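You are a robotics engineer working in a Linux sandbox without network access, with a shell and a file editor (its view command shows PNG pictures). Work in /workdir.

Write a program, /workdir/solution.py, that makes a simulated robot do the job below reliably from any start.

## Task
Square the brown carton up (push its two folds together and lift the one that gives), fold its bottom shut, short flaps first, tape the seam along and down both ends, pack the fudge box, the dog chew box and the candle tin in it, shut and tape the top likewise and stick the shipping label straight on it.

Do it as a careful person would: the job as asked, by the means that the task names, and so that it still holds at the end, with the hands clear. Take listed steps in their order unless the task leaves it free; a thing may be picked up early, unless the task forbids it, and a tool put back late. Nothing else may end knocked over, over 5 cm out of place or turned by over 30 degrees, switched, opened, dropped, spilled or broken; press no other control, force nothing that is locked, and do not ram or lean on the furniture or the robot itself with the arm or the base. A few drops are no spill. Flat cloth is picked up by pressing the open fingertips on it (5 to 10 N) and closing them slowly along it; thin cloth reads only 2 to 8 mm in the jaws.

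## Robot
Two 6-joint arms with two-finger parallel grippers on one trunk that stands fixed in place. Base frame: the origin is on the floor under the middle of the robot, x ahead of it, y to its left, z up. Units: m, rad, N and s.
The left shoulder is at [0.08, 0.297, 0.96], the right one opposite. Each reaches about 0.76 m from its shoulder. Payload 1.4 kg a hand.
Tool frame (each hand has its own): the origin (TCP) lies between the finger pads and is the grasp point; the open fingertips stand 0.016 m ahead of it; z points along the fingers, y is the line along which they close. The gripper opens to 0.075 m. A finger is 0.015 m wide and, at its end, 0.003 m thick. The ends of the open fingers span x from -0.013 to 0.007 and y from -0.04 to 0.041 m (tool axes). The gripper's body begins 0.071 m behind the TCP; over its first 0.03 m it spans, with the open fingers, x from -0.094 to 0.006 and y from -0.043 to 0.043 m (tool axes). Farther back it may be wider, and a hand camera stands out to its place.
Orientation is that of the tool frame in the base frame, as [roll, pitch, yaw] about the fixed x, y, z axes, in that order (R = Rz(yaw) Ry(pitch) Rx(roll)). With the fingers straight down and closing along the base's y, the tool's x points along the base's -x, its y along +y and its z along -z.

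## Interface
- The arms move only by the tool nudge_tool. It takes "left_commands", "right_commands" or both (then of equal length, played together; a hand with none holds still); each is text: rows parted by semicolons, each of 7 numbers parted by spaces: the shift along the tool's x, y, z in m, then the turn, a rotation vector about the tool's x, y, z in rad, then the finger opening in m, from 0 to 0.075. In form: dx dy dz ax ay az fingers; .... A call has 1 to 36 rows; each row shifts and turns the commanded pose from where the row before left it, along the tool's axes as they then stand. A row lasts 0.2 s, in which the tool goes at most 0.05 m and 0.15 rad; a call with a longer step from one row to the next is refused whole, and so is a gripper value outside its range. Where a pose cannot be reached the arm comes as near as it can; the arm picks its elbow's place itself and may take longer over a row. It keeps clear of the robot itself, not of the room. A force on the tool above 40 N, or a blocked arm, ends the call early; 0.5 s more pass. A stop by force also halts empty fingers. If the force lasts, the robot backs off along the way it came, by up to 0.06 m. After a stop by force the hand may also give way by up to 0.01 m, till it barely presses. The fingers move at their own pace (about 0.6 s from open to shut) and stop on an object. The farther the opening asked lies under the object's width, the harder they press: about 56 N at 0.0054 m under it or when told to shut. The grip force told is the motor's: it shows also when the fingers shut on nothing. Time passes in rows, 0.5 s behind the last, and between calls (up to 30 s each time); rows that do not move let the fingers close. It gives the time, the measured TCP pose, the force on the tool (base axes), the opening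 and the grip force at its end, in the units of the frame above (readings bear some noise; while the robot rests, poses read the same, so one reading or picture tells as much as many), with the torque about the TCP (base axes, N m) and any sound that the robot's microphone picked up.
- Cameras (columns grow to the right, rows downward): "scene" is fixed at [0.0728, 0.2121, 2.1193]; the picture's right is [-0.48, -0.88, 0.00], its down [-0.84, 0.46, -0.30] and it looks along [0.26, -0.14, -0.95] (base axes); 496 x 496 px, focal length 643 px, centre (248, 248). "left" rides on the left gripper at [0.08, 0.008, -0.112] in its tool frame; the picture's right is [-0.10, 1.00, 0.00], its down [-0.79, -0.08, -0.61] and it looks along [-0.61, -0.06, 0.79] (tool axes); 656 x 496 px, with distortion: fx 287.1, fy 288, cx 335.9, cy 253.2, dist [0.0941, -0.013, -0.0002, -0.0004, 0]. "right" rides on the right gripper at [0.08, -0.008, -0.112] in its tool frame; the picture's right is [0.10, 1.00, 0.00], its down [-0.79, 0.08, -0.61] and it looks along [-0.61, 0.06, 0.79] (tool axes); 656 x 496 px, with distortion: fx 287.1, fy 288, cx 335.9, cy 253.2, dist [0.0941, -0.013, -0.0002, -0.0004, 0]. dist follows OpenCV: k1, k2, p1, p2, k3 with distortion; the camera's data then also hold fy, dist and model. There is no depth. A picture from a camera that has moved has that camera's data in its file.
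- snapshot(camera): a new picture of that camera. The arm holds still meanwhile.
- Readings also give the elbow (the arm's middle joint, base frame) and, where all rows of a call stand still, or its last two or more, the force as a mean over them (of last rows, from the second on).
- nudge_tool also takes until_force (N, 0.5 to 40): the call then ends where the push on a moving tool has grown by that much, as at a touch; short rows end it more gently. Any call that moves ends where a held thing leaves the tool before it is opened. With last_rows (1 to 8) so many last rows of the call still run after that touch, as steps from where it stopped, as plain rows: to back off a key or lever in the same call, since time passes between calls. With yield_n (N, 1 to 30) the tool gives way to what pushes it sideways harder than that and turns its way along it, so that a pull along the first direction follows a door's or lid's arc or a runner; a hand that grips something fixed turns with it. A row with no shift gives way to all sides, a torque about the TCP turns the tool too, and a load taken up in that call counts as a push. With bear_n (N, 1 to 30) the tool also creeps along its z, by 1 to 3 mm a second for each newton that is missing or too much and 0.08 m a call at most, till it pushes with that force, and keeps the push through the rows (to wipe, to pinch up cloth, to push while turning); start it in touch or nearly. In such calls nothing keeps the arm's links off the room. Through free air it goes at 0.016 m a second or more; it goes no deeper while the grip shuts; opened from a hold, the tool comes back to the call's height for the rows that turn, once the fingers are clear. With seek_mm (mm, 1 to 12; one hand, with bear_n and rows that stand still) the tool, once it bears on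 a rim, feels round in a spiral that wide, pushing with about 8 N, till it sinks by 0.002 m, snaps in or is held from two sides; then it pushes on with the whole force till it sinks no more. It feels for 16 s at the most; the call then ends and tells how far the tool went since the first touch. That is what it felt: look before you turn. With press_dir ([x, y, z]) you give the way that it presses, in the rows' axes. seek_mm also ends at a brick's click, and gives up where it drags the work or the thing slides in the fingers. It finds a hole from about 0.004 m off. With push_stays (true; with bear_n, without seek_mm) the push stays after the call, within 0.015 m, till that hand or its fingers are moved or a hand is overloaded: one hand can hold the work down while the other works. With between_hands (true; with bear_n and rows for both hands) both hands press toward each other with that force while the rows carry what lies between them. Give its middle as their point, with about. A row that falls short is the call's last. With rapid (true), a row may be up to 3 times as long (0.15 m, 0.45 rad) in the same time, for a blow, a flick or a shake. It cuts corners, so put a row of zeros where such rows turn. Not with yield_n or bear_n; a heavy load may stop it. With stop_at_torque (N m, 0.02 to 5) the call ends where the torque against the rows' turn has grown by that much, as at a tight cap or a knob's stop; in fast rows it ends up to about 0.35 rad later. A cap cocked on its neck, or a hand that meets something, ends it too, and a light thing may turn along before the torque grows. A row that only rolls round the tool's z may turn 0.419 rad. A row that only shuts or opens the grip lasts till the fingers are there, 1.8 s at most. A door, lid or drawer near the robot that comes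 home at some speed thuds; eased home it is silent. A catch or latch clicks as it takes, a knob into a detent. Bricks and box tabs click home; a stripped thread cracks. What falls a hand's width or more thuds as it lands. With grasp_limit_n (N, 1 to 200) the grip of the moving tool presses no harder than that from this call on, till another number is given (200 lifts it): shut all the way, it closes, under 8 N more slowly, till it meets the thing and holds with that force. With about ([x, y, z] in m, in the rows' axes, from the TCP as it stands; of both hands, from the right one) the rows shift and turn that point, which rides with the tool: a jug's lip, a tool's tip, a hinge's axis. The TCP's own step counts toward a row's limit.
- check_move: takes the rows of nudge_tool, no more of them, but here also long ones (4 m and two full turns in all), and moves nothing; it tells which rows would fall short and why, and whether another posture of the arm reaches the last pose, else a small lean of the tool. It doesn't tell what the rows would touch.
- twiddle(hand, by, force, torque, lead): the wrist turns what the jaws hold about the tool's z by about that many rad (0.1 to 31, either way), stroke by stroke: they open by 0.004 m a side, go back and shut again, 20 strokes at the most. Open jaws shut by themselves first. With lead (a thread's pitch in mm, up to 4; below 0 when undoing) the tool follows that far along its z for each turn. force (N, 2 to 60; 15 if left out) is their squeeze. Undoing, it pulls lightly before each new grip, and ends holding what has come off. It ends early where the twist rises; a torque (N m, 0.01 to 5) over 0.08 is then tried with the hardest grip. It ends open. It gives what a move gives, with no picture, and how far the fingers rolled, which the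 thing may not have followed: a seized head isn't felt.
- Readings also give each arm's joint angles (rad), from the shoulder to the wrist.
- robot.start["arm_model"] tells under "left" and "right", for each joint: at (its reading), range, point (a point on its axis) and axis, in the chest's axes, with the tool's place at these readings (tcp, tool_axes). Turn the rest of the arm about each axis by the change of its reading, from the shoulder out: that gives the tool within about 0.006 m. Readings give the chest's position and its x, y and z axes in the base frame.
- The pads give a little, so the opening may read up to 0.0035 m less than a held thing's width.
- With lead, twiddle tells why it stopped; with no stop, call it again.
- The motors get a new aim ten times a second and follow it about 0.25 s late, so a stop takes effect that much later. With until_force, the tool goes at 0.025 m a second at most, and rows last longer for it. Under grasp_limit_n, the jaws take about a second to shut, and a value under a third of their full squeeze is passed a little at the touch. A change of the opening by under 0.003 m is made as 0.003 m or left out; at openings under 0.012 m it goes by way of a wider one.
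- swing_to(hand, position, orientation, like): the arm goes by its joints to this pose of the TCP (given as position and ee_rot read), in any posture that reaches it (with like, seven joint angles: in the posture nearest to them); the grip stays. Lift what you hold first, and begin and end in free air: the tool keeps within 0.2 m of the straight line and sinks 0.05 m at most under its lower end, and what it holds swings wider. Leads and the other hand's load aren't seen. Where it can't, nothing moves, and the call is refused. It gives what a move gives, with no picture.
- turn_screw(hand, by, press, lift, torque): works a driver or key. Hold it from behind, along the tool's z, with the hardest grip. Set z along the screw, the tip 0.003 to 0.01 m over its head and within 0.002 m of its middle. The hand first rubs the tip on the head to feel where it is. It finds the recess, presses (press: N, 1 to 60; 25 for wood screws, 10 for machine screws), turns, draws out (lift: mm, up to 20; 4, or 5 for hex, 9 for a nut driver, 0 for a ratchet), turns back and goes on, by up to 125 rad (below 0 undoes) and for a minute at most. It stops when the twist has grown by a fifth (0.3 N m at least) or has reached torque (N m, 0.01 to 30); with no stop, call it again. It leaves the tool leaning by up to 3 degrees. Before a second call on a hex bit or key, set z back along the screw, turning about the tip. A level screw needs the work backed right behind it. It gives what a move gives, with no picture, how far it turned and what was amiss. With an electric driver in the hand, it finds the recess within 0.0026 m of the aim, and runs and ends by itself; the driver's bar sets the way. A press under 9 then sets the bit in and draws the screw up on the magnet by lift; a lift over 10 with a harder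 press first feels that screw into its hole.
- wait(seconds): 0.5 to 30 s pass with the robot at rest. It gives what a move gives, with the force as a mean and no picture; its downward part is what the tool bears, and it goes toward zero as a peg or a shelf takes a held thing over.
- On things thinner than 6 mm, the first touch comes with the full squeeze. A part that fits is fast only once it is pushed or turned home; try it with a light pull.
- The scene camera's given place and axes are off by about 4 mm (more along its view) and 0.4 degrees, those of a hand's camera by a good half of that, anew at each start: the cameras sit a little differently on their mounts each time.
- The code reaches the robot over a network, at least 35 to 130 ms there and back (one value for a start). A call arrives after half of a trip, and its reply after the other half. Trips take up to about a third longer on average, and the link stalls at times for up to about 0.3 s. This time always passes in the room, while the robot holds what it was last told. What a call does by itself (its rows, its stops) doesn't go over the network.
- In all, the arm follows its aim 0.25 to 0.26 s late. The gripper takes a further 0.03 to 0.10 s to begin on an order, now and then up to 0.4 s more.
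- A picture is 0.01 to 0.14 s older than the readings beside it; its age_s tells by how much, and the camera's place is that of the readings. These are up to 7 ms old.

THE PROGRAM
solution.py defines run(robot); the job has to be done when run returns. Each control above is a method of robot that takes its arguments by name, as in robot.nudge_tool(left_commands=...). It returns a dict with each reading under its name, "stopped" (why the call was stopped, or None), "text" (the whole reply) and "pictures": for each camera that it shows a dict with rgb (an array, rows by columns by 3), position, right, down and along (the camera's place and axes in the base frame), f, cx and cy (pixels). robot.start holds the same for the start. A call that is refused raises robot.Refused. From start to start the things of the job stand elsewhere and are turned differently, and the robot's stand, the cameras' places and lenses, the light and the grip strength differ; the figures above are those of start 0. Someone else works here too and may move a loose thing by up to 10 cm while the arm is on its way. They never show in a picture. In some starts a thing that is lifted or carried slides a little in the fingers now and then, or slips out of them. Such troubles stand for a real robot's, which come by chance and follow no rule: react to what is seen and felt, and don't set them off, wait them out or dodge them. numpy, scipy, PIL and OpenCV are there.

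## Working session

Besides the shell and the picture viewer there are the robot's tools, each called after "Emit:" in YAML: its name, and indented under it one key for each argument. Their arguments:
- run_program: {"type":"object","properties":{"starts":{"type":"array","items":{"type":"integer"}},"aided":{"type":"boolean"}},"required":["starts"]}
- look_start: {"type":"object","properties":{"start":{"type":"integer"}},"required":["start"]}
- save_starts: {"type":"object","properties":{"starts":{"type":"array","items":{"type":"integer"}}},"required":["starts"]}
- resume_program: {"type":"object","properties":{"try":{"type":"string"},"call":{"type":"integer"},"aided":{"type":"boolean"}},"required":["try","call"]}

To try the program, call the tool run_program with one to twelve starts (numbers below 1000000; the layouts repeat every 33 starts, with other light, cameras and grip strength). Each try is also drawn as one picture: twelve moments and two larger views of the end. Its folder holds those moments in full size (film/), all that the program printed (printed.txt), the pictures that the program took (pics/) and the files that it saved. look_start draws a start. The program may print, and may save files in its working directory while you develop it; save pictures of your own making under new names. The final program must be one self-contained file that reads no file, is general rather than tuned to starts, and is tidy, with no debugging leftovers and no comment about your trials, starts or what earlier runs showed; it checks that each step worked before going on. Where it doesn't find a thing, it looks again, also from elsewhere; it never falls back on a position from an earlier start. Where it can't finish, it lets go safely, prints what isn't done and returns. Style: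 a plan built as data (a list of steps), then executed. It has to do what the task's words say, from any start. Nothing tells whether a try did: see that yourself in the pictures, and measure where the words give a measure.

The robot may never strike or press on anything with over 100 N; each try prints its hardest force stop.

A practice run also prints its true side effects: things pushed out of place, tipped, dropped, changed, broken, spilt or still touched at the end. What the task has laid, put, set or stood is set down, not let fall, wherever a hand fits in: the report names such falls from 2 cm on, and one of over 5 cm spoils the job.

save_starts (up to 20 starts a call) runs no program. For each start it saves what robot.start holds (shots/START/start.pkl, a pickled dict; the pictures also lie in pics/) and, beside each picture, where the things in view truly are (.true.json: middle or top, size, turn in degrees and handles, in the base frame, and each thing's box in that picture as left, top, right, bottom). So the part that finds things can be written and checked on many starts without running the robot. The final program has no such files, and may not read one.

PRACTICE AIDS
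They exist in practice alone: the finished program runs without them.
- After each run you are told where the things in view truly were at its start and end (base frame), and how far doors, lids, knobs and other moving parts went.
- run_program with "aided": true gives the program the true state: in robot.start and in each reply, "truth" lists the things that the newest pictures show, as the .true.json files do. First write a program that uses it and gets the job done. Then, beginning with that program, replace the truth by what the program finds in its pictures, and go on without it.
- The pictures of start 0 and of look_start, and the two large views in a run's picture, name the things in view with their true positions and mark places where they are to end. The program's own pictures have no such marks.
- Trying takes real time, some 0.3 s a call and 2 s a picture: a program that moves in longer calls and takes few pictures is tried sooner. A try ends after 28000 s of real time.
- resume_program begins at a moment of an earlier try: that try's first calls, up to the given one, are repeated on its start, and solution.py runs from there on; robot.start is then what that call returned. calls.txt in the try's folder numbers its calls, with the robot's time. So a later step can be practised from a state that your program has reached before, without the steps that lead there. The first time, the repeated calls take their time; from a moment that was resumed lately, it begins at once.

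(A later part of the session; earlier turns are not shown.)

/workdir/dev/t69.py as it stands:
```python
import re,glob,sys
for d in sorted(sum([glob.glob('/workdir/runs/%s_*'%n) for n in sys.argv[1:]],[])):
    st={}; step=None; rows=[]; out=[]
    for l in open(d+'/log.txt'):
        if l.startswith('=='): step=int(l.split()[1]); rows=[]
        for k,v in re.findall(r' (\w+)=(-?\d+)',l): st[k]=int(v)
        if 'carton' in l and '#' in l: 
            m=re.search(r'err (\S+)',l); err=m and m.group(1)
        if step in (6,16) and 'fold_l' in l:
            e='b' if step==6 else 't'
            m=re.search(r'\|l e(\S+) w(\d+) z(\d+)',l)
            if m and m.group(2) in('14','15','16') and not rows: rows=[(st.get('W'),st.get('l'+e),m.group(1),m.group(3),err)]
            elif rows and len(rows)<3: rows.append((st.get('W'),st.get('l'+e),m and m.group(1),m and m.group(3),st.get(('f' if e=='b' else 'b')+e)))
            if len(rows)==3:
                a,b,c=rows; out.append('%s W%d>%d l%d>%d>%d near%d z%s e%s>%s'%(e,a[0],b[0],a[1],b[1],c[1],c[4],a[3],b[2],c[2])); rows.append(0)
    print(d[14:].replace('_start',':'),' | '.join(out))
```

Emit:
run_program:
  starts: [139,158,156,118,114,166,168,174,177,184,189,196]
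  aided: true

```text
start 139: the program ran to its end; ended at 879 s after 441 calls; force stops 0; side effects: none; picture: runs/111_start139/film.png
truly, at the start (base frame, m): brown carton middle [0.525, 0.045, 0.75], turned -90.0 degrees; fudge box middle [0.41, 0.29, 0.766], turned -86.0 degrees; brown carton inside top [0.48, 0.045, 0.836], turned -90.0 degrees; dog chew box middle [0.496, 0.324, 0.768], turned 79.0 degrees; candle tin middle [0.395, -0.283, 0.768], turned 96.0 degrees; shipping label middle [0.645, 0.31, 0.823], turned -90.0 degrees; brown carton back bottom flap middle [0.431, -0.125, 0.76], turned to 0.0 degrees (shut 90.0, open 0.0); brown carton front bottom flap middle [0.431, 0.045, 0.75], turned to 0.0 degrees (shut 90.0, open 0.0); brown carton right bottom flap middle [0.435, -0.16, 0.753], turned to -0.0 degrees (shut 90.0, open 0.0); brown carton left bottom flap middle [0.435, 0.08, 0.757], turned to 0.0 degrees (shut 90.0, open 0.0); brown carton back wall middle [0.525, -0.125, 0.76], turned to 178.0 degrees (shut 90.0, open 0.0); brown carton left wall middle [0.525, 0.08, 0.757], turned to 2.0 degrees (shut 90.0, open 0.0); grey packing board middle [0.55, -0.04, 0.744], turned -90.0 degrees; brown carton left top flap middle [0.615, 0.08, 0.757], turned to 0.0 degrees (shut 90.0, open 0.0); brown carton back top flap middle [0.619, -0.125, 0.76], turned to 0.0 degrees (shut 90.0, open 0.0); label feeder middle [0.671, 0.31, 0.785], turned -90.0 degrees
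truly, at the end (base frame, m): brown carton middle [0.512, -0.039, 0.8], turned -39.0 degrees; shipping label middle [0.488, -0.082, 0.853], turned -128.0 degrees; brown carton back wall middle [0.409, -0.178, 0.8], turned to 92.2 degrees (shut 90.0, open 0.0); brown carton back top flap middle [0.436, -0.145, 0.851], turned to 90.2 degrees (shut 90.0, open 0.0); red tape gun middle [0.54, -0.418, 0.777], turned 10.0 degrees; brown carton right top flap middle [0.521, -0.159, 0.847], turned to 89.9 degrees (shut 90.0, open 0.0)
truly, parts that move: brown carton back bottom flap turns from 90 (shut) to 0 (open) degrees: 0 at the start, -7.2 to 90.3 on the way, 90 at the end; brown carton front bottom flap turns from 90 (shut) to 0 (open) degrees: 0 at the start, -2.4 to 90.3 on the way, 90 at the end; brown carton right bottom flap turns from 90 (shut) to 0 (open) degrees: -0 at the start, -0.1 to 115.1 on the way, 89.7 at the end; brown carton left bottom flap turns from 90 (shut) to 0 (open) degrees: 0 at the start, 0 to 112.1 on the way, 89.7 at the end; brown carton back wall turns from 90 (shut) to 0 (open) degrees: 178 at the start, 49.3 to 178 on the way, 92.2 at the end; brown carton left wall turns from 90 (shut) to 0 (open) degrees: 2 at the start, 2 to 130.7 on the way, 87.8 at the end; brown carton left top flap turns from 90 (shut) to 0 (open) degrees: 0 at the start, -0.4 to 109.3 on the way, 89.9 at the end; brown carton back top flap turns from 90 (shut) to 0 (open) degrees: 0 at the start, -0.9 to 90.3 on the way, 90.2 at the end
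The carton is packed, taped and labelled.

start 158: the program ran to its end; ended at 846 s after 421 calls; force stops 0; side effects: none; picture: runs/111_start158/film.png
truly, at the start (base frame, m): brown carton middle [0.47, -0.002, 0.75], turned -91.0 degrees; fudge box middle [0.313, 0.286, 0.766], turned 90.0 degrees; brown carton inside top [0.425, -0.001, 0.836], turned -91.0 degrees; dog chew box middle [0.408, 0.218, 0.768], turned 75.0 degrees; candle tin middle [0.316, -0.361, 0.768], turned -89.0 degrees; shipping label middle [0.537, 0.257, 0.823], turned -89.0 degrees; brown carton left bottom flap middle [0.381, 0.035, 0.757], turned to 0.0 degrees (shut 90.0, open 0.0); brown carton front bottom flap middle [0.376, 0.0, 0.75], turned to 0.0 degrees (shut 90.0, open 0.0); brown carton back bottom flap middle [0.373, -0.17, 0.76], turned to 0.0 degrees (shut 90.0, open 0.0); brown carton left wall middle [0.471, 0.033, 0.757], turned to 2.0 degrees (shut 90.0, open 0.0); grey packing board middle [0.447, -0.094, 0.744], turned -89.0 degrees; brown carton back wall middle [0.467, -0.172, 0.76], turned to 178.0 degrees (shut 90.0, open 0.0); label feeder middle [0.563, 0.258, 0.785], turned -89.0 degrees; brown carton left top flap middle [0.561, 0.032, 0.757], turned to 0.0 degrees (shut 90.0, open 0.0); brown carton front top flap middle [0.564, -0.003, 0.75], turned to 0.0 degrees (shut 90.0, open 0.0); brown carton back top flap middle [0.561, -0.173, 0.76], turned to 0.0 degrees (shut 90.0, open 0.0)
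truly, at the end (base frame, m): brown carton middle [0.488, -0.042, 0.8], turned -39.0 degrees; shipping label middle [0.462, -0.084, 0.853], turned -129.0 degrees; red tape gun middle [0.443, -0.472, 0.777], turned 11.0 degrees; brown carton back top flap middle [0.409, -0.145, 0.851], turned to 90.1 degrees (shut 90.0, open 0.0); brown carton back wall middle [0.382, -0.179, 0.8], turned to 91.0 degrees (shut 90.0, open 0.0); brown carton right top flap middle [0.496, -0.16, 0.847], turned to 89.9 degrees (shut 90.0, open 0.0); label feeder middle [0.565, 0.258, 0.785], turned -89.0 degrees
truly, parts that move: brown carton left bottom flap turns from 90 (shut) to 0 (open) degrees: 0 at the start, 0 to 112.1 on the way, 89.7 at the end; brown carton front bottom flap turns from 90 (shut) to 0 (open) degrees: 0 at the start, -1.4 to 90.3 on the way, 90 at the end; brown carton back bottom flap turns from 90 (shut) to 0 (open) degrees: 0 at the start, -7.6 to 90.3 on the way, 90 at the end; brown carton left wall turns from 90 (shut) to 0 (open) degrees: 2 at the start, 2 to 131.3 on the way, 89 at the end; brown carton back wall turns from 90 (shut) to 0 (open) degrees: 178 at the start, 48.7 to 178 on the way, 91 at the end; brown carton left top flap turns from 90 (shut) to 0 (open) degrees: 0 at the start, 0 to 110.3 on the way, 89.9 at the end; brown carton front top flap turns from 90 (shut) to 0 (open) degrees: 0 at the start, -1.7 to 90.3 on the way, 90.2 at the end; brown carton back top flap turns from 90 (shut) to 0 (open) degrees: 0 at the start, -1.1 to 90.3 on the way, 90.1 at the end
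The carton is packed, taped and labelled.

start 156: the program ran to its end; ended at 932 s after 457 calls; force stops 0; side effects: none; picture: runs/111_start156/film.png
truly, at the start (base frame, m): brown carton middle [0.526, 0.042, 0.75], turned -95.0 degrees; fudge box middle [0.302, 0.251, 0.766], turned -171.0 degrees; brown carton inside top [0.482, 0.045, 0.836], turned -95.0 degrees; dog chew box middle [0.432, 0.309, 0.768], turned -156.0 degrees; candle tin middle [0.285, 0.007, 0.768], turned 33.0 degrees; shipping label middle [0.542, 0.311, 0.823], turned -89.0 degrees; brown carton back bottom flap middle [0.418, -0.12, 0.76], turned to 0.0 degrees (shut 90.0, open 0.0); brown carton front bottom flap middle [0.433, 0.05, 0.75], turned to 0.0 degrees (shut 90.0, open 0.0); grey packing board middle [0.453, -0.041, 0.744], turned -89.0 degrees; brown carton right bottom flap middle [0.419, -0.155, 0.753], turned to -0.0 degrees (shut 90.0, open 0.0); brown carton left bottom flap middle [0.44, 0.084, 0.757], turned to 0.0 degrees (shut 90.0, open 0.0); label feeder middle [0.568, 0.311, 0.785], turned -89.0 degrees; brown carton back wall middle [0.512, -0.128, 0.76], turned to 178.0 degrees (shut 90.0, open 0.0); brown carton left wall middle [0.529, 0.077, 0.757], turned to 2.0 degrees (shut 90.0, open 0.0); brown carton back top flap middle [0.605, -0.136, 0.76], turned to 0.0 degrees (shut 90.0, open 0.0); brown carton front top flap middle [0.62, 0.034, 0.75], turned to 0.0 degrees (shut 90.0, open 0.0)
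truly, at the end (base frame, m): brown carton middle [0.485, -0.039, 0.8], turned -38.0 degrees; shipping label middle [0.457, -0.084, 0.853], turned -128.0 degrees; red tape gun middle [0.449, -0.417, 0.777], turned 12.0 degrees; brown carton back top flap middle [0.409, -0.145, 0.851], turned to 90.2 degrees (shut 90.0, open 0.0); brown carton back wall middle [0.383, -0.18, 0.8], turned to 91.9 degrees (shut 90.0, open 0.0); brown carton right top flap middle [0.495, -0.158, 0.847], turned to 89.9 degrees (shut 90.0, open 0.0); label feeder middle [0.57, 0.311, 0.785], turned -89.0 degrees; brown carton right wall middle [0.53, -0.184, 0.8], turned to 88.1 degrees (shut 90.0, open 0.0); brown carton left top flap middle [0.372, -0.06, 0.847], turned to 89.9 degrees (shut 90.0, open 0.0)
truly, parts that move: brown carton back bottom flap turns from 90 (shut) to 0 (open) degrees: 0 at the start, -7.8 to 90.3 on the way, 90 at the end; brown carton front bottom flap turns from 90 (shut) to 0 (open) degrees: 0 at the start, 0 to 90.3 on the way, 90 at the end; brown carton right bottom flap turns from 90 (shut) to 0 (open) degrees: -0 at the start, -0 to 117.2 on the way, 89.7 at the end; brown carton left bottom flap turns from 90 (shut) to 0 (open) degrees: 0 at the start, 0 to 110.4 on the way, 89.7 at the end; brown carton back wall turns from 90 (shut) to 0 (open) degrees: 178 at the start, 45 to 178 on the way, 91.9 at the end; brown carton left wall turns from 90 (shut) to 0 (open) degrees: 2 at the start, 2 to 135 on the way, 88.1 at the end; brown carton back top flap turns from 90 (shut) to 0 (open) degrees: 0 at the start, -1.5 to 90.3 on the way, 90.2 at the end; brown carton front top flap turns from 90 (shut) to 0 (open) degrees: 0 at the start, -11.6 to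 90.3 on the way, 90.2 at the end
The carton is packed, taped and labelled.

start 118: the program ran to its end; ended at 820 s after 418 calls; force stops 0; side effects: none; picture: runs/111_start118/film.png
truly, at the start (base frame, m): brown carton middle [0.53, 0.081, 0.75], turned -85.0 degrees; fudge box middle [0.399, 0.281, 0.766], turned 129.0 degrees; brown carton inside top [0.485, 0.077, 0.836], turned -85.0 degrees; dog chew box middle [0.541, 0.323, 0.768], turned -124.0 degrees; candle tin middle [0.533, -0.27, 0.768], turned 77.0 degrees; shipping label middle [0.645, 0.31, 0.823], turned -90.0 degrees; brown carton back bottom flap middle [0.451, -0.096, 0.76], turned to 0.0 degrees (shut 90.0, open 0.0); brown carton left bottom flap middle [0.437, 0.108, 0.757], turned to 0.0 degrees (shut 90.0, open 0.0); brown carton right bottom flap middle [0.458, -0.131, 0.753], turned to -0.0 degrees (shut 90.0, open 0.0); brown carton front bottom flap middle [0.436, 0.073, 0.75], turned to 0.0 degrees (shut 90.0, open 0.0); brown carton left wall middle [0.526, 0.116, 0.757], turned to 2.0 degrees (shut 90.0, open 0.0); brown carton back wall middle [0.545, -0.088, 0.76], turned to 178.0 degrees (shut 90.0, open 0.0); grey packing board middle [0.55, -0.04, 0.744], turned -90.0 degrees; brown carton left top flap middle [0.616, 0.124, 0.757], turned to 0.0 degrees (shut 90.0, open 0.0); brown carton front top flap middle [0.623, 0.09, 0.75], turned to 0.0 degrees (shut 90.0, open 0.0); label feeder middle [0.671, 0.31, 0.785], turned -90.0 degrees
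truly, at the end (base frame, m): brown carton middle [0.511, -0.04, 0.8], turned -38.0 degrees; shipping label middle [0.479, -0.083, 0.853], turned -128.0 degrees; brown carton back wall middle [0.404, -0.177, 0.8], turned to 90.6 degrees (shut 90.0, open 0.0); brown carton back top flap middle [0.431, -0.143, 0.851], turned to 90.2 degrees (shut 90.0, open 0.0); red tape gun middle [0.54, -0.422, 0.777], turned 10.0 degrees; brown carton right top flap middle [0.519, -0.158, 0.847], turned to 89.9 degrees (shut 90.0, open 0.0)
truly, parts that move: brown carton back bottom flap turns from 90 (shut) to 0 (open) degrees: 0 at the start, -7.5 to 90.3 on the way, 90 at the end; brown carton left bottom flap turns from 90 (shut) to 0 (open) degrees: 0 at the start, 0 to 112.2 on the way, 89.7 at the end; brown carton right bottom flap turns from 90 (shut) to 0 (open) degrees: -0 at the start, -0 to 115 on the way, 89.7 at the end; brown carton front bottom flap turns from 90 (shut) to 0 (open) degrees: 0 at the start, -1.5 to 90.3 on the way, 90 at the end; brown carton left wall turns from 90 (shut) to 0 (open) degrees: 2 at the start, 2 to 131.5 on the way, 89.4 at the end; brown carton back wall turns from 90 (shut) to 0 (open) degrees: 178 at the start, 48.5 to 178 on the way, 90.6 at the end; brown carton left top flap turns from 90 (shut) to 0 (open) degrees: 0 at the start, -0.1 to 111.5 on the way, 89.9 at the end; brown carton front top flap turns from 90 (shut) to 0 (open) degrees: 0 at the start, -5.4 to 90.3 on the way, 90.2 at the end
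The carton is packed, taped and labelled.

start 114: the program ran to its end; ended at 1216 s after 590 calls; force stops 0; side effects: none; picture: runs/111_start114/film.png
truly, at the start (base frame, m): brown carton middle [0.523, -0.06, 0.75], turned -90.0 degrees; fudge box middle [0.409, 0.185, 0.766], turned -86.0 degrees; brown carton inside top [0.478, -0.06, 0.836], turned -90.0 degrees; dog chew box middle [0.504, 0.185, 0.768], turned -92.0 degrees; candle tin middle [0.412, -0.41, 0.768], turned -90.0 degrees; shipping label middle [0.644, 0.205, 0.823], turned -90.0 degrees; brown carton front bottom flap middle [0.429, -0.06, 0.75], turned to 0.0 degrees (shut 90.0, open 0.0); brown carton left bottom flap middle [0.433, -0.025, 0.757], turned to 0.0 degrees (shut 90.0, open 0.0); brown carton back bottom flap middle [0.428, -0.23, 0.76], turned to 0.0 degrees (shut 90.0, open 0.0); brown carton left wall middle [0.523, -0.025, 0.757], turned to 2.0 degrees (shut 90.0, open 0.0); brown carton back wall middle [0.522, -0.23, 0.76], turned to 178.0 degrees (shut 90.0, open 0.0); grey packing board middle [0.548, -0.145, 0.744], turned -90.0 degrees; brown carton left top flap middle [0.613, -0.025, 0.757], turned to 0.0 degrees (shut 90.0, open 0.0); brown carton front top flap middle [0.617, -0.06, 0.75], turned to 0.0 degrees (shut 90.0, open 0.0); brown carton back top flap middle [0.616, -0.23, 0.76], turned to 0.0 degrees (shut 90.0, open 0.0)
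truly, at the end (base frame, m): brown carton middle [0.509, -0.037, 0.8], turned -38.0 degrees; shipping label middle [0.484, -0.078, 0.853], turned -127.0 degrees; brown carton back wall middle [0.404, -0.175, 0.8], turned to 90.4 degrees (shut 90.0, open 0.0); brown carton back top flap middle [0.431, -0.141, 0.851], turned to 90.1 degrees (shut 90.0, open 0.0); red tape gun middle [0.536, -0.522, 0.777], turned 10.0 degrees; brown carton right top flap middle [0.519, -0.154, 0.847], turned to 89.9 degrees (shut 90.0, open 0.0)
truly, parts that move: brown carton front bottom flap turns from 90 (shut) to 0 (open) degrees: 0 at the start, 0 to 90.3 on the way, 90 at the end; brown carton left bottom flap turns from 90 (shut) to 0 (open) degrees: 0 at the start, 0 to 110.6 on the way, 89.7 at the end; brown carton back bottom flap turns from 90 (shut) to 0 (open) degrees: 0 at the start, -7.3 to 90.3 on the way, 90 at the end; brown carton left wall turns from 90 (shut) to 0 (open) degrees: 2 at the start, 2 to 135 on the way, 89.6 at the end; brown carton back wall turns from 90 (shut) to 0 (open) degrees: 178 at the start, 45 to 178 on the way, 90.4 at the end; brown carton left top flap turns from 90 (shut) to 0 (open) degrees: 0 at the start, -1.5 to 109.9 on the way, 89.9 at the end; brown carton front top flap turns from 90 (shut) to 0 (open) degrees: 0 at the start, -4.9 to 90.3 on the way, 90.2 at the end; brown carton back top flap turns from 90 (shut) to 0 (open) degrees: 0 at the start, -1.4 to 90.3 on the way, 90.1 at the end
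The carton is packed, taped and labelled.

start 166: the program ran to its end; ended at 882 s after 445 calls; force stops 0; side effects: none; picture: runs/111_start166/film.png
truly, at the start (base frame, m): fudge box middle [0.36, 0.34, 0.766], turned -86.0 degrees; brown carton inside top [0.435, 0.149, 0.836], turned -94.0 degrees; dog chew box middle [0.469, 0.383, 0.768], turned 104.0 degrees; candle tin middle [0.335, -0.227, 0.768], turned -177.0 degrees; shipping label middle [0.595, 0.36, 0.823], turned -90.0 degrees; brown carton back bottom flap middle [0.375, -0.017, 0.76], turned to 0.0 degrees (shut 90.0, open 0.0); brown carton front bottom flap middle [0.386, 0.152, 0.75], turned to 0.0 degrees (shut 90.0, open 0.0); brown carton back wall middle [0.468, -0.023, 0.76], turned to 178.0 degrees (shut 90.0, open 0.0); brown carton left bottom flap middle [0.392, 0.187, 0.757], turned to 0.0 degrees (shut 90.0, open 0.0); grey packing board middle [0.5, 0.01, 0.744], turned -90.0 degrees; brown carton left wall middle [0.481, 0.181, 0.757], turned to 2.0 degrees (shut 90.0, open 0.0); brown carton back top flap middle [0.562, -0.029, 0.76], turned to 0.0 degrees (shut 90.0, open 0.0); brown carton front top flap middle [0.573, 0.14, 0.75], turned to 0.0 degrees (shut 90.0, open 0.0); brown carton left top flap middle [0.571, 0.175, 0.757], turned to 0.0 degrees (shut 90.0, open 0.0)
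truly, at the end (base frame, m): brown carton middle [0.488, -0.037, 0.8], turned -37.0 degrees; shipping label middle [0.461, -0.081, 0.853], turned -127.0 degrees; red tape gun middle [0.492, -0.369, 0.777], turned 10.0 degrees; brown carton back top flap middle [0.412, -0.142, 0.851], turned to 90.2 degrees (shut 90.0, open 0.0); brown carton back wall middle [0.386, -0.177, 0.8], turned to 90.7 degrees (shut 90.0, open 0.0); brown carton right top flap middle [0.5, -0.154, 0.847], turned to 89.9 degrees (shut 90.0, open 0.0)
truly, parts that move: brown carton back bottom flap turns from 90 (shut) to 0 (open) degrees: 0 at the start, -7.2 to 90.3 on the way, 90 at the end; brown carton front bottom flap turns from 90 (shut) to 0 (open) degrees: 0 at the start, -2.6 to 90.3 on the way, 90.1 at the end; brown carton back wall turns from 90 (shut) to 0 (open) degrees: 178 at the start, 49.1 to 178 on the way, 90.7 at the end; brown carton left bottom flap turns from 90 (shut) to 0 (open) degrees: 0 at the start, 0 to 113.3 on the way, 89.7 at the end; brown carton left wall turns from 90 (shut) to 0 (open) degrees: 2 at the start, 2 to 130.9 on the way, 89.3 at the end; brown carton back top flap turns from 90 (shut) to 0 (open) degrees: 0 at the start, -1.5 to 90.3 on the way, 90.2 at the end; brown carton front top flap turns from 90 (shut) to 0 (open) degrees: 0 at the start, -1.6 to 90.3 on the way, 90.2 at the end; brown carton left top flap turns from 90 (shut) to 0 (open) degrees: 0 at the start, 0 to 112.6 on the way, 89.9 at the end
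The carton is packed, taped and labelled.

start 168: the program ran to its end; ended at 833 s after 432 calls; force stops 1, the hardest at 53 N; side effects: none; picture: runs/111_start168/film.png
truly, at the start (base frame, m): brown carton middle [0.376, 0.009, 0.75], turned -89.0 degrees; fudge box middle [0.256, 0.251, 0.766], turned -85.0 degrees; brown carton inside top [0.332, 0.008, 0.836], turned -89.0 degrees; dog chew box middle [0.384, 0.221, 0.768], turned 47.0 degrees; candle tin middle [0.275, -0.343, 0.768], turned -89.0 degrees; shipping label middle [0.49, 0.277, 0.823], turned -89.0 degrees; brown carton back bottom flap middle [0.287, -0.163, 0.76], turned to 0.0 degrees (shut 90.0, open 0.0); brown carton back wall middle [0.38, -0.161, 0.76], turned to 178.0 degrees (shut 90.0, open 0.0); grey packing board middle [0.403, -0.075, 0.744], turned -89.0 degrees; brown carton front bottom flap middle [0.283, 0.007, 0.75], turned to 0.0 degrees (shut 90.0, open 0.0); brown carton left bottom flap middle [0.286, 0.042, 0.757], turned to 0.0 degrees (shut 90.0, open 0.0); brown carton left wall middle [0.376, 0.044, 0.757], turned to 2.0 degrees (shut 90.0, open 0.0); brown carton back top flap middle [0.474, -0.159, 0.76], turned to 0.0 degrees (shut 90.0, open 0.0); label feeder middle [0.516, 0.277, 0.785], turned -89.0 degrees; brown carton front top flap middle [0.47, 0.011, 0.75], turned to 0.0 degrees (shut 90.0, open 0.0); brown carton left top flap middle [0.465, 0.046, 0.757], turned to 0.0 degrees (shut 90.0, open 0.0)
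truly, at the end (base frame, m): brown carton middle [0.469, -0.035, 0.8], turned -38.0 degrees; shipping label middle [0.442, -0.075, 0.853], turned -128.0 degrees; red tape gun middle [0.405, -0.456, 0.777], turned 11.0 degrees; brown carton back top flap middle [0.392, -0.14, 0.851], turned to 90.2 degrees (shut 90.0, open 0.0); brown carton back wall middle [0.366, -0.174, 0.8], turned to 91.4 degrees (shut 90.0, open 0.0); brown carton right top flap middle [0.479, -0.154, 0.847], turned to 89.9 degrees (shut 90.0, open 0.0); label feeder middle [0.518, 0.277, 0.785], turned -89.0 degrees; brown carton right wall middle [0.513, -0.179, 0.8], turned to 88.6 degrees (shut 90.0, open 0.0)
truly, parts that move: brown carton back bottom flap turns from 90 (shut) to 0 (open) degrees: 0 at the start, -7.9 to 90.3 on the way, 90 at the end; brown carton back wall turns from 90 (shut) to 0 (open) degrees: 178 at the start, 47.4 to 178 on the way, 91.4 at the end; brown carton front bottom flap turns from 90 (shut) to 0 (open) degrees: 0 at the start, 0 to 90.3 on the way, 90 at the end; brown carton left bottom flap turns from 90 (shut) to 0 (open) degrees: 0 at the start, 0 to 111.6 on the way, 89.7 at the end; brown carton left wall turns from 90 (shut) to 0 (open) degrees: 2 at the start, 2 to 132.6 on the way, 88.6 at the end; brown carton back top flap turns from 90 (shut) to 0 (open) degrees: 0 at the start, -1 to 90.3 on the way, 90.2 at the end; brown carton front top flap turns from 90 (shut) to 0 (open) degrees: 0 at the start, -3.1 to 90.3 on the way, 90.2 at the end; brown carton left top flap turns from 90 (shut) to 0 (open) degrees: 0 at the start, 0 to 109.6 on the way, 89.9 at the end
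The carton is packed, taped and labelled.

start 174: the program ran to its end; ended at 904 s after 444 calls; force stops 0; side effects: none; picture: runs/111_start174/film.png
truly, at the start (base frame, m): brown carton middle [0.473, 0.115, 0.75], turned -89.0 degrees; fudge box middle [0.345, 0.295, 0.766], turned 89.0 degrees; brown carton inside top [0.428, 0.114, 0.836], turned -89.0 degrees; dog chew box middle [0.443, 0.304, 0.768], turned -97.0 degrees; candle tin middle [0.368, -0.237, 0.768], turned -89.0 degrees; shipping label middle [0.589, 0.382, 0.823], turned -89.0 degrees; brown carton back bottom flap middle [0.382, -0.057, 0.76], turned to 0.0 degrees (shut 90.0, open 0.0); brown carton front bottom flap middle [0.379, 0.113, 0.75], turned to 0.0 degrees (shut 90.0, open 0.0); brown carton back wall middle [0.476, -0.055, 0.76], turned to 178.0 degrees (shut 90.0, open 0.0); brown carton left bottom flap middle [0.383, 0.148, 0.757], turned to 0.0 degrees (shut 90.0, open 0.0); grey packing board middle [0.499, 0.03, 0.744], turned -89.0 degrees; brown carton left wall middle [0.473, 0.15, 0.757], turned to 2.0 degrees (shut 90.0, open 0.0); brown carton back top flap middle [0.57, -0.054, 0.76], turned to 0.0 degrees (shut 90.0, open 0.0); brown carton front top flap middle [0.567, 0.116, 0.75], turned to 0.0 degrees (shut 90.0, open 0.0); brown carton left top flap middle [0.562, 0.151, 0.757], turned to 0.0 degrees (shut 90.0, open 0.0); label feeder middle [0.615, 0.382, 0.785], turned -89.0 degrees
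truly, at the end (base frame, m): brown carton middle [0.482, -0.038, 0.8], turned -37.0 degrees; shipping label middle [0.452, -0.075, 0.853], turned -128.0 degrees; brown carton back top flap middle [0.404, -0.142, 0.851], turned to 90.2 degrees (shut 90.0, open 0.0); brown carton back wall middle [0.377, -0.176, 0.8], turned to 90.6 degrees (shut 90.0, open 0.0); red tape gun middle [0.496, -0.35, 0.777], turned 11.0 degrees; brown carton right top flap middle [0.492, -0.155, 0.847], turned to 89.9 degrees (shut 90.0, open 0.0)
truly, parts that move: brown carton back bottom flap turns from 90 (shut) to 0 (open) degrees: 0 at the start, -7.3 to 90.3 on the way, 90 at the end; brown carton front bottom flap turns from 90 (shut) to 0 (open) degrees: 0 at the start, 0 to 90.3 on the way, 90 at the end; brown carton back wall turns from 90 (shut) to 0 (open) degrees: 178 at the start, 45 to 178 on the way, 90.6 at the end; brown carton left bottom flap turns from 90 (shut) to 0 (open) degrees: 0 at the start, 0 to 112.8 on the way, 89.7 at the end; brown carton left wall turns from 90 (shut) to 0 (open) degrees: 2 at the start, 2 to 135 on the way, 89.4 at the end; brown carton back top flap turns from 90 (shut) to 0 (open) degrees: 0 at the start, -0.8 to 90.3 on the way, 90.2 at the end; brown carton front top flap turns from 90 (shut) to 0 (open) degrees: 0 at the start, -1.5 to 90.3 on the way, 90.2 at the end; brown carton left top flap turns from 90 (shut) to 0 (open) degrees: 0 at the start, -1.4 to 111.1 on the way, 89.9 at the end
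The carton is packed, taped and labelled.

start 177: the program ran to its end; ended at 866 s after 448 calls; force stops 0; side effects: none; picture: runs/111_start177/film.png
truly, at the start (base frame, m): brown carton middle [0.524, -0.083, 0.75], turned -89.0 degrees; fudge box middle [0.391, 0.12, 0.766], turned -80.0 degrees; brown carton inside top [0.479, -0.084, 0.836], turned -89.0 degrees; dog chew box middle [0.523, 0.186, 0.768], turned 40.0 degrees; candle tin middle [0.419, -0.435, 0.768], turned -89.0 degrees; shipping label middle [0.64, 0.183, 0.823], turned -89.0 degrees; brown carton front bottom flap middle [0.43, -0.085, 0.75], turned to 0.0 degrees (shut 90.0, open 0.0); brown carton left bottom flap middle [0.433, -0.049, 0.757], turned to 0.0 degrees (shut 90.0, open 0.0); brown carton back bottom flap middle [0.432, -0.254, 0.76], turned to 0.0 degrees (shut 90.0, open 0.0); brown carton left wall middle [0.523, -0.048, 0.757], turned to 2.0 degrees (shut 90.0, open 0.0); brown carton back wall middle [0.526, -0.253, 0.76], turned to 178.0 degrees (shut 90.0, open 0.0); grey packing board middle [0.55, -0.168, 0.744], turned -89.0 degrees; brown carton left top flap middle [0.613, -0.047, 0.757], turned to 0.0 degrees (shut 90.0, open 0.0); brown carton front top flap middle [0.618, -0.082, 0.75], turned to 0.0 degrees (shut 90.0, open 0.0); brown carton back top flap middle [0.62, -0.252, 0.76], turned to 0.0 degrees (shut 90.0, open 0.0)
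truly, at the end (base frame, m): brown carton middle [0.513, -0.04, 0.8], turned -38.0 degrees; shipping label middle [0.486, -0.079, 0.853], turned -128.0 degrees; brown carton back wall middle [0.41, -0.18, 0.8], turned to 92.2 degrees (shut 90.0, open 0.0); brown carton back top flap middle [0.436, -0.146, 0.851], turned to 90.1 degrees (shut 90.0, open 0.0); red tape gun middle [0.549, -0.546, 0.777], turned 11.0 degrees; brown carton right top flap middle [0.522, -0.16, 0.847], turned to 89.9 degrees (shut 90.0, open 0.0)
truly, parts that move: brown carton front bottom flap turns from 90 (shut) to 0 (open) degrees: 0 at the start, -1.1 to 90.3 on the way, 90 at the end; brown carton left bottom flap turns from 90 (shut) to 0 (open) degrees: 0 at the start, 0 to 109.9 on the way, 89.7 at the end; brown carton back bottom flap turns from 90 (shut) to 0 (open) degrees: 0 at the start, -7.4 to 90.3 on the way, 90 at the end; brown carton left wall turns from 90 (shut) to 0 (open) degrees: 2 at the start, 2 to 132.3 on the way, 87.8 at the end; brown carton back wall turns from 90 (shut) to 0 (open) degrees: 178 at the start, 47.7 to 178 on the way, 92.2 at the end; brown carton left top flap turns from 90 (shut) to 0 (open) degrees: 0 at the start, -1.5 to 110.9 on the way, 89.9 at the end; brown carton front top flap turns from 90 (shut) to 0 (open) degrees: 0 at the start, -3.8 to 90.3 on the way, 90.2 at the end; brown carton back top flap turns from 90 (shut) to 0 (open) degrees: 0 at the start, -1.6 to 90.3 on the way, 90.1 at the end
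The carton is packed, taped and labelled.

start 184: the program ran to its end; ended at 877 s after 433 calls; force stops 0; side effects: none; picture: runs/111_start184/film.png
truly, at the start (base frame, m): brown carton middle [0.529, 0.081, 0.75], turned -85.0 degrees; fudge box middle [0.399, 0.281, 0.766], turned 129.0 degrees; brown carton inside top [0.485, 0.078, 0.836], turned -85.0 degrees; dog chew box middle [0.541, 0.323, 0.768], turned -124.0 degrees; candle tin middle [0.533, -0.27, 0.768], turned 77.0 degrees; shipping label middle [0.645, 0.31, 0.823], turned -90.0 degrees; brown carton left bottom flap middle [0.437, 0.108, 0.757], turned to 0.0 degrees (shut 90.0, open 0.0); brown carton front bottom flap middle [0.436, 0.073, 0.75], turned to 0.0 degrees (shut 90.0, open 0.0); brown carton left wall middle [0.526, 0.116, 0.757], turned to 2.0 degrees (shut 90.0, open 0.0); brown carton back bottom flap middle [0.451, -0.096, 0.76], turned to 0.0 degrees (shut 90.0, open 0.0); brown carton right bottom flap middle [0.458, -0.131, 0.753], turned to -0.0 degrees (shut 90.0, open 0.0); brown carton left top flap middle [0.616, 0.124, 0.757], turned to 0.0 degrees (shut 90.0, open 0.0); brown carton back wall middle [0.545, -0.088, 0.76], turned to 178.0 degrees (shut 90.0, open 0.0); grey packing board middle [0.55, -0.04, 0.744], turned -90.0 degrees; brown carton front top flap middle [0.623, 0.09, 0.75], turned to 0.0 degrees (shut 90.0, open 0.0); label feeder middle [0.671, 0.31, 0.785], turned -90.0 degrees
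truly, at the end (base frame, m): brown carton middle [0.513, -0.043, 0.8], turned -37.0 degrees; shipping label middle [0.485, -0.085, 0.853], turned -127.0 degrees; brown carton back wall middle [0.408, -0.182, 0.8], turned to 90.5 degrees (shut 90.0, open 0.0); brown carton back top flap middle [0.435, -0.148, 0.851], turned to 90.1 degrees (shut 90.0, open 0.0); red tape gun middle [0.542, -0.418, 0.777], turned 11.0 degrees; brown carton right top flap middle [0.523, -0.161, 0.847], turned to 89.9 degrees (shut 90.0, open 0.0)
truly, parts that move: brown carton left bottom flap turns from 90 (shut) to 0 (open) degrees: 0 at the start, 0 to 111.6 on the way, 89.7 at the end; brown carton front bottom flap turns from 90 (shut) to 0 (open) degrees: 0 at the start, -1.2 to 90.3 on the way, 90 at the end; brown carton left wall turns from 90 (shut) to 0 (open) degrees: 2 at the start, 2 to 131.5 on the way, 89.5 at the end; brown carton back bottom flap turns from 90 (shut) to 0 (open) degrees: 0 at the start, -7.5 to 90.3 on the way, 90 at the end; brown carton right bottom flap turns from 90 (shut) to 0 (open) degrees: -0 at the start, -0.1 to 112.8 on the way, 89.7 at the end; brown carton left top flap turns from 90 (shut) to 0 (open) degrees: 0 at the start, -1.5 to 109.3 on the way, 89.9 at the end; brown carton back wall turns from 90 (shut) to 0 (open) degrees: 178 at the start, 48.5 to 178 on the way, 90.5 at the end; brown carton front top flap turns from 90 (shut) to 0 (open) degrees: 0 at the start, -3.4 to 90.3 on the way, 90.2 at the end
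The carton is packed, taped and labelled.

start 189: the program ran to its end; ended at 841 s after 423 calls; force stops 0; side effects: none; picture: runs/111_start189/film.png
truly, at the start (base frame, m): brown carton middle [0.526, 0.042, 0.75], turned -95.0 degrees; fudge box middle [0.302, 0.251, 0.766], turned -171.0 degrees; brown carton inside top [0.482, 0.045, 0.836], turned -95.0 degrees; dog chew box middle [0.433, 0.309, 0.768], turned -156.0 degrees; candle tin middle [0.285, 0.007, 0.768], turned 33.0 degrees; shipping label middle [0.543, 0.311, 0.823], turned -89.0 degrees; brown carton back bottom flap middle [0.418, -0.12, 0.76], turned to 0.0 degrees (shut 90.0, open 0.0); brown carton front bottom flap middle [0.433, 0.05, 0.75], turned to 0.0 degrees (shut 90.0, open 0.0); brown carton left bottom flap middle [0.44, 0.084, 0.757], turned to 0.0 degrees (shut 90.0, open 0.0); grey packing board middle [0.453, -0.041, 0.744], turned -89.0 degrees; brown carton right bottom flap middle [0.419, -0.155, 0.753], turned to -0.0 degrees (shut 90.0, open 0.0); brown carton back wall middle [0.512, -0.128, 0.76], turned to 178.0 degrees (shut 90.0, open 0.0); brown carton left wall middle [0.529, 0.077, 0.757], turned to 2.0 degrees (shut 90.0, open 0.0); brown carton back top flap middle [0.605, -0.136, 0.76], turned to 0.0 degrees (shut 90.0, open 0.0); brown carton front top flap middle [0.62, 0.034, 0.75], turned to 0.0 degrees (shut 90.0, open 0.0); brown carton left top flap middle [0.619, 0.069, 0.757], turned to 0.0 degrees (shut 90.0, open 0.0)
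truly, at the end (base frame, m): brown carton middle [0.488, -0.035, 0.8], turned -38.0 degrees; shipping label middle [0.461, -0.078, 0.853], turned -128.0 degrees; red tape gun middle [0.447, -0.419, 0.777], turned 11.0 degrees; brown carton back top flap middle [0.409, -0.139, 0.851], turned to 90.2 degrees (shut 90.0, open 0.0); brown carton back wall middle [0.383, -0.173, 0.8], turned to 90.3 degrees (shut 90.0, open 0.0); brown carton right top flap middle [0.497, -0.152, 0.847], turned to 89.9 degrees (shut 90.0, open 0.0); label feeder middle [0.57, 0.311, 0.785], turned -89.0 degrees; brown carton right wall middle [0.532, -0.178, 0.8], turned to 89.7 degrees (shut 90.0, open 0.0); brown carton left top flap middle [0.373, -0.056, 0.847], turned to 89.9 degrees (shut 90.0, open 0.0)
truly, parts that move: brown carton back bottom flap turns from 90 (shut) to 0 (open) degrees: 0 at the start, -7.2 to 90.3 on the way, 90 at the end; brown carton front bottom flap turns from 90 (shut) to 0 (open) degrees: 0 at the start, 0 to 90.3 on the way, 90 at the end; brown carton left bottom flap turns from 90 (shut) to 0 (open) degrees: 0 at the start, 0 to 110.6 on the way, 89.7 at the end; brown carton right bottom flap turns from 90 (shut) to 0 (open) degrees: -0 at the start, -0 to 116 on the way, 89.7 at the end; brown carton back wall turns from 90 (shut) to 0 (open) degrees: 178 at the start, 45 to 178 on the way, 90.3 at the end; brown carton left wall turns from 90 (shut) to 0 (open) degrees: 2 at the start, 2 to 135 on the way, 89.7 at the end; brown carton back top flap turns from 90 (shut) to 0 (open) degrees: 0 at the start, -1.4 to 90.3 on the way, 90.2 at the end; brown carton front top flap turns from 90 (shut) to 0 (open) degrees: 0 at the start, -6.2 to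 90.3 on the way, 90.2 at the end
The carton is packed, taped and labelled.

start 196: the program ran to its end; ended at 249 s after 160 calls; force stops 1, the hardest at 40 N; side effects: none; picture: runs/111_start196/film.png
truly, at the start (base frame, m): brown carton middle [0.387, -0.117, 0.75], turned -3.0 degrees; fudge box middle [0.278, 0.158, 0.766], turned 84.0 degrees; brown carton inside top [0.384, -0.162, 0.836], turned -3.0 degrees; dog chew box middle [0.41, 0.121, 0.768], turned -179.0 degrees; candle tin middle [0.316, -0.434, 0.768], turned -89.0 degrees; shipping label middle [0.541, 0.183, 0.823], turned -89.0 degrees; brown carton left bottom flap middle [0.347, -0.205, 0.757], turned to 0.0 degrees (shut 90.0, open 0.0); brown carton front bottom flap middle [0.382, -0.211, 0.75], turned to 0.0 degrees (shut 90.0, open 0.0); brown carton left wall middle [0.352, -0.115, 0.757], turned to 2.0 degrees (shut 90.0, open 0.0); grey packing board middle [0.449, -0.168, 0.744], turned -89.0 degrees; brown carton left top flap middle [0.357, -0.025, 0.757], turned to 0.0 degrees (shut 90.0, open 0.0); brown carton front top flap middle [0.392, -0.023, 0.75], turned to 0.0 degrees (shut 90.0, open 0.0); brown carton back bottom flap middle [0.551, -0.221, 0.76], turned to 0.0 degrees (shut 90.0, open 0.0); brown carton back wall middle [0.557, -0.127, 0.76], turned to 178.0 degrees (shut 90.0, open 0.0); brown carton back top flap middle [0.562, -0.033, 0.76], turned to 0.0 degrees (shut 90.0, open 0.0); brown carton right top flap middle [0.597, -0.039, 0.753], turned to -0.0 degrees (shut 90.0, open 0.0)
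truly, at the end (base frame, m): brown carton middle [0.363, -0.119, 0.75], turned -59.0 degrees; brown carton inside top [0.325, -0.142, 0.836], turned -59.0 degrees; dog chew box middle [0.405, 0.146, 0.768], turned -179.0 degrees; candle tin middle [0.313, -0.468, 0.768], turned -89.0 degrees; shipping label middle [0.541, 0.183, 0.823], turned -89.0 degrees; brown carton left top flap middle [0.414, -0.029, 0.802], turned to 0.2 degrees (shut 90.0, open 0.0); brown carton back wall middle [0.434, -0.238, 0.851], turned to 145.0 degrees (shut 90.0, open 0.0); brown carton back top flap middle [0.515, -0.19, 0.851], turned to 0.0 degrees (shut 90.0, open 0.0); brown carton right wall middle [0.461, -0.283, 0.799], turned to 35.0 degrees (shut 90.0, open 0.0); brown carton back bottom flap middle [0.354, -0.286, 0.851], turned to 0.8 degrees (shut 90.0, open 0.0); brown carton left wall middle [0.337, -0.075, 0.802], turned to 35.0 degrees (shut 90.0, open 0.0); brown carton right top flap middle [0.538, -0.237, 0.799], turned to -0.0 degrees (shut 90.0, open 0.0); brown carton right bottom flap middle [0.383, -0.329, 0.799], turned to -0.1 degrees (shut 90.0, open 0.0); brown carton front top flap middle [0.444, -0.071, 0.75], turned to 0.9 degrees (shut 90.0, open 0.0); red tape gun middle [0.441, -0.544, 0.777], turned 11.0 degrees; brown carton left bottom flap middle [0.26, -0.121, 0.802], turned to 0.4 degrees (shut 90.0, open 0.0)
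truly, parts that move: brown carton left bottom flap turns from 90 (shut) to 0 (open) degrees: 0 at the start, 0 to 0.4 on the way, 0.4 at the end; brown carton front bottom flap turns from 90 (shut) to 0 (open) degrees: 0 at the start, 0 to 1.2 on the way, 0.8 at the end; brown carton left wall turns from 90 (shut) to 0 (open) degrees: 2 at the start, 2 to 104.8 on the way, 35 at the end; brown carton left top flap turns from 90 (shut) to 0 (open) degrees: 0 at the start, 0 to 0.3 on the way, 0.2 at the end; brown carton front top flap turns from 90 (shut) to 0 (open) degrees: 0 at the start, 0 to 0.9 on the way, 0.9 at the end; brown carton back bottom flap turns from 90 (shut) to 0 (open) degrees: 0 at the start, 0 to 0.8 on the way, 0.8 at the end; brown carton back wall turns from 90 (shut) to 0 (open) degrees: 178 at the start, 75.2 to 178 on the way, 145 at the end; brown carton back top flap turns from 90 (shut) to 0 (open) degrees: 0 at the start, 0 to 0 on the way, 0 at the end
Stopped, since a move was cut short: stopped in row 4 (left hand): the force on the tool passed its limit at 40 N (the readings are from after the stop); the commanded pose is now the measured one. Not done: set the walls square; stand the carton bottom up; fold the short bottom flaps; fold the long bottom flaps; press them flat; turn the carton for taping; tape the bottom; turn the carton back; turn the carton over; pack the fudge box; pack the dog chew box; pack the candle tin; fold the short top flaps; fold the long top flaps; press them flat; turn the carton for taping; tape the top; put the tape gun back; peel the label off; lay it on the carton; press it on; clear the hands.
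```

```bash
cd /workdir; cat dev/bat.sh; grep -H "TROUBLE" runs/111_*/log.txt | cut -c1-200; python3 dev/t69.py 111
```

```text
#!/bin/bash
# bat.sh RUNNO : compact logs of all starts of a run
cd /workdir/runs; N=${1:-$(ls | tail -1 | cut -c1-3)}
for d in ${N}_*; do echo "## $d $(cat $d/printed.txt | cut -c1-110)"; awk '/^==/{s=$2} /TROUBLE|FAIL|Error|calib |tape_cover|label_is|take_gun [-0-9]|  carry/{print s":"$0} /END/{e=$0} END{print s":"e}' $d/log.txt | cut -c1-${2:-170}; done; date
runs/111_start114/log.txt:  TROUBLE the walls spring back too far
runs/111_start114/log.txt:  TROUBLE the walls spring back too far
runs/111_start114/log.txt:  TROUBLE the walls spring back too far
runs/111_start139/log.txt:  TROUBLE a move was cut short: stopped in row 1 (right hand): the arm was blocked (hand on something outside); the commanded pose is now the measured one
runs/111_start156/log.txt:  TROUBLE the near flap jams
runs/111_start156/log.txt:  TROUBLE the near flap jams
runs/111_start166/log.txt:  TROUBLE a move was cut short: row 2 (row 2: the arm can't take that pose from this posture; short by 0.012 m and 0.017 rad)
runs/111_start168/log.txt:  TROUBLE a move was cut short: stopped in row 5 (left hand): the held thing left the tool; the commanded pose is now the measured one
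runs/111_start168/log.txt:  TROUBLE a move was cut short: stopped in row 1 (left hand): the force on the tool passed its limit at 53 N (the readings are from after the stop); the commanded pose is now
runs/111_start177/log.txt:  TROUBLE a move was cut short: stopped in row 3 (left hand): the held thing left the tool; the commanded pose is now the measured one
runs/111_start177/log.txt:  TROUBLE a move was cut short: stopped in row 1 (right hand): the held thing left the tool; the commanded pose is now the measured one
runs/111_start184/log.txt:  TROUBLE a move was cut short: stopped in row 1 (right hand): the arm was blocked (hand on something outside); the commanded pose is now the measured one
runs/111_start196/log.txt:  TROUBLE things stay in the way
runs/111_start196/log.txt:  TROUBLE a move was cut short: stopped in row 1 (right hand): the arm was blocked (hand on something outside); the commanded pose is now the measured one
runs/111_start196/log.txt:  TROUBLE a move was cut short: stopped in row 4 (left hand): the force on the tool passed its limit at 40 N (the readings are from after the stop); the commanded pose is now
runs/111_start196/log.txt:  TROUBLE the carton is not as expected
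111:114 b W91>91 l86>81>87 near37 z939 e3,-3,14>13,-6,21 | t W90>90 l88>86>90 near42 z857 e4,-3,13>5,-3,14
111:118 b W88>88 l89>89>90 near39 z941 e4,-4,15>9,-6,20 | t W90>89 l91>89>92 near37 z854 e5,-7,13>13,-8,17
111:139 b W88>89 l89>89>89 near39 z940 e4,-4,15>9,-7,19 | t W88>88 l90>84>90 near37 z855 e5,-4,14>21,-5,17
111:156 b W91>92 l94>88>93 near34 z938 e6,-4,17>23,-5,25 | t W88>88 l95>90>95 near30 z853 e4,-3,12>29,-8,21
111:158 b W88>89 l88>88>89 near40 z941 e6,-3,15>7,-4,18 | t W90>90 l86>83>88 near41 z858 e6,-5,14>7,-5,14
111:166 b W88>88 l90>90>91 near39 z939 e6,-3,13>12,-6,18 | t W90>90 l90>87>91 near40 z855 e5,-3,11>11,-3,15
111:168 b W89>90 l88>87>90 near40 z939 e4,-3,13>8,-5,17 | t W89>89 l89>85>90 near41 z855 e4,-4,13>7,-4,15
111:174 b W91>92 l89>84>89 near36 z940 e4,-4,15>17,-5,20 | t W89>89 l88>85>90 near41 z857 e4,-6,14>8,-3,15
111:177 b W88>88 l87>87>89 near42 z940 e3,-3,15>4,-5,16 | t W88>88 l90>84>90 near37 z856 e3,-5,15>22,-7,17
111:184 b W88>88 l85>86>89 near42 z940 e4,-3,15>6,-6,17 | t W90>90 l90>88>91 near40 z855 e5,-5,13>11,-5,15
111:189 b W91>92 l92>86>91 near37 z940 e4,-5,16>16,-5,20 | t W90>90 l90>88>91 near40 z856 e3,-5,13>8,-5,15
111:196 
```

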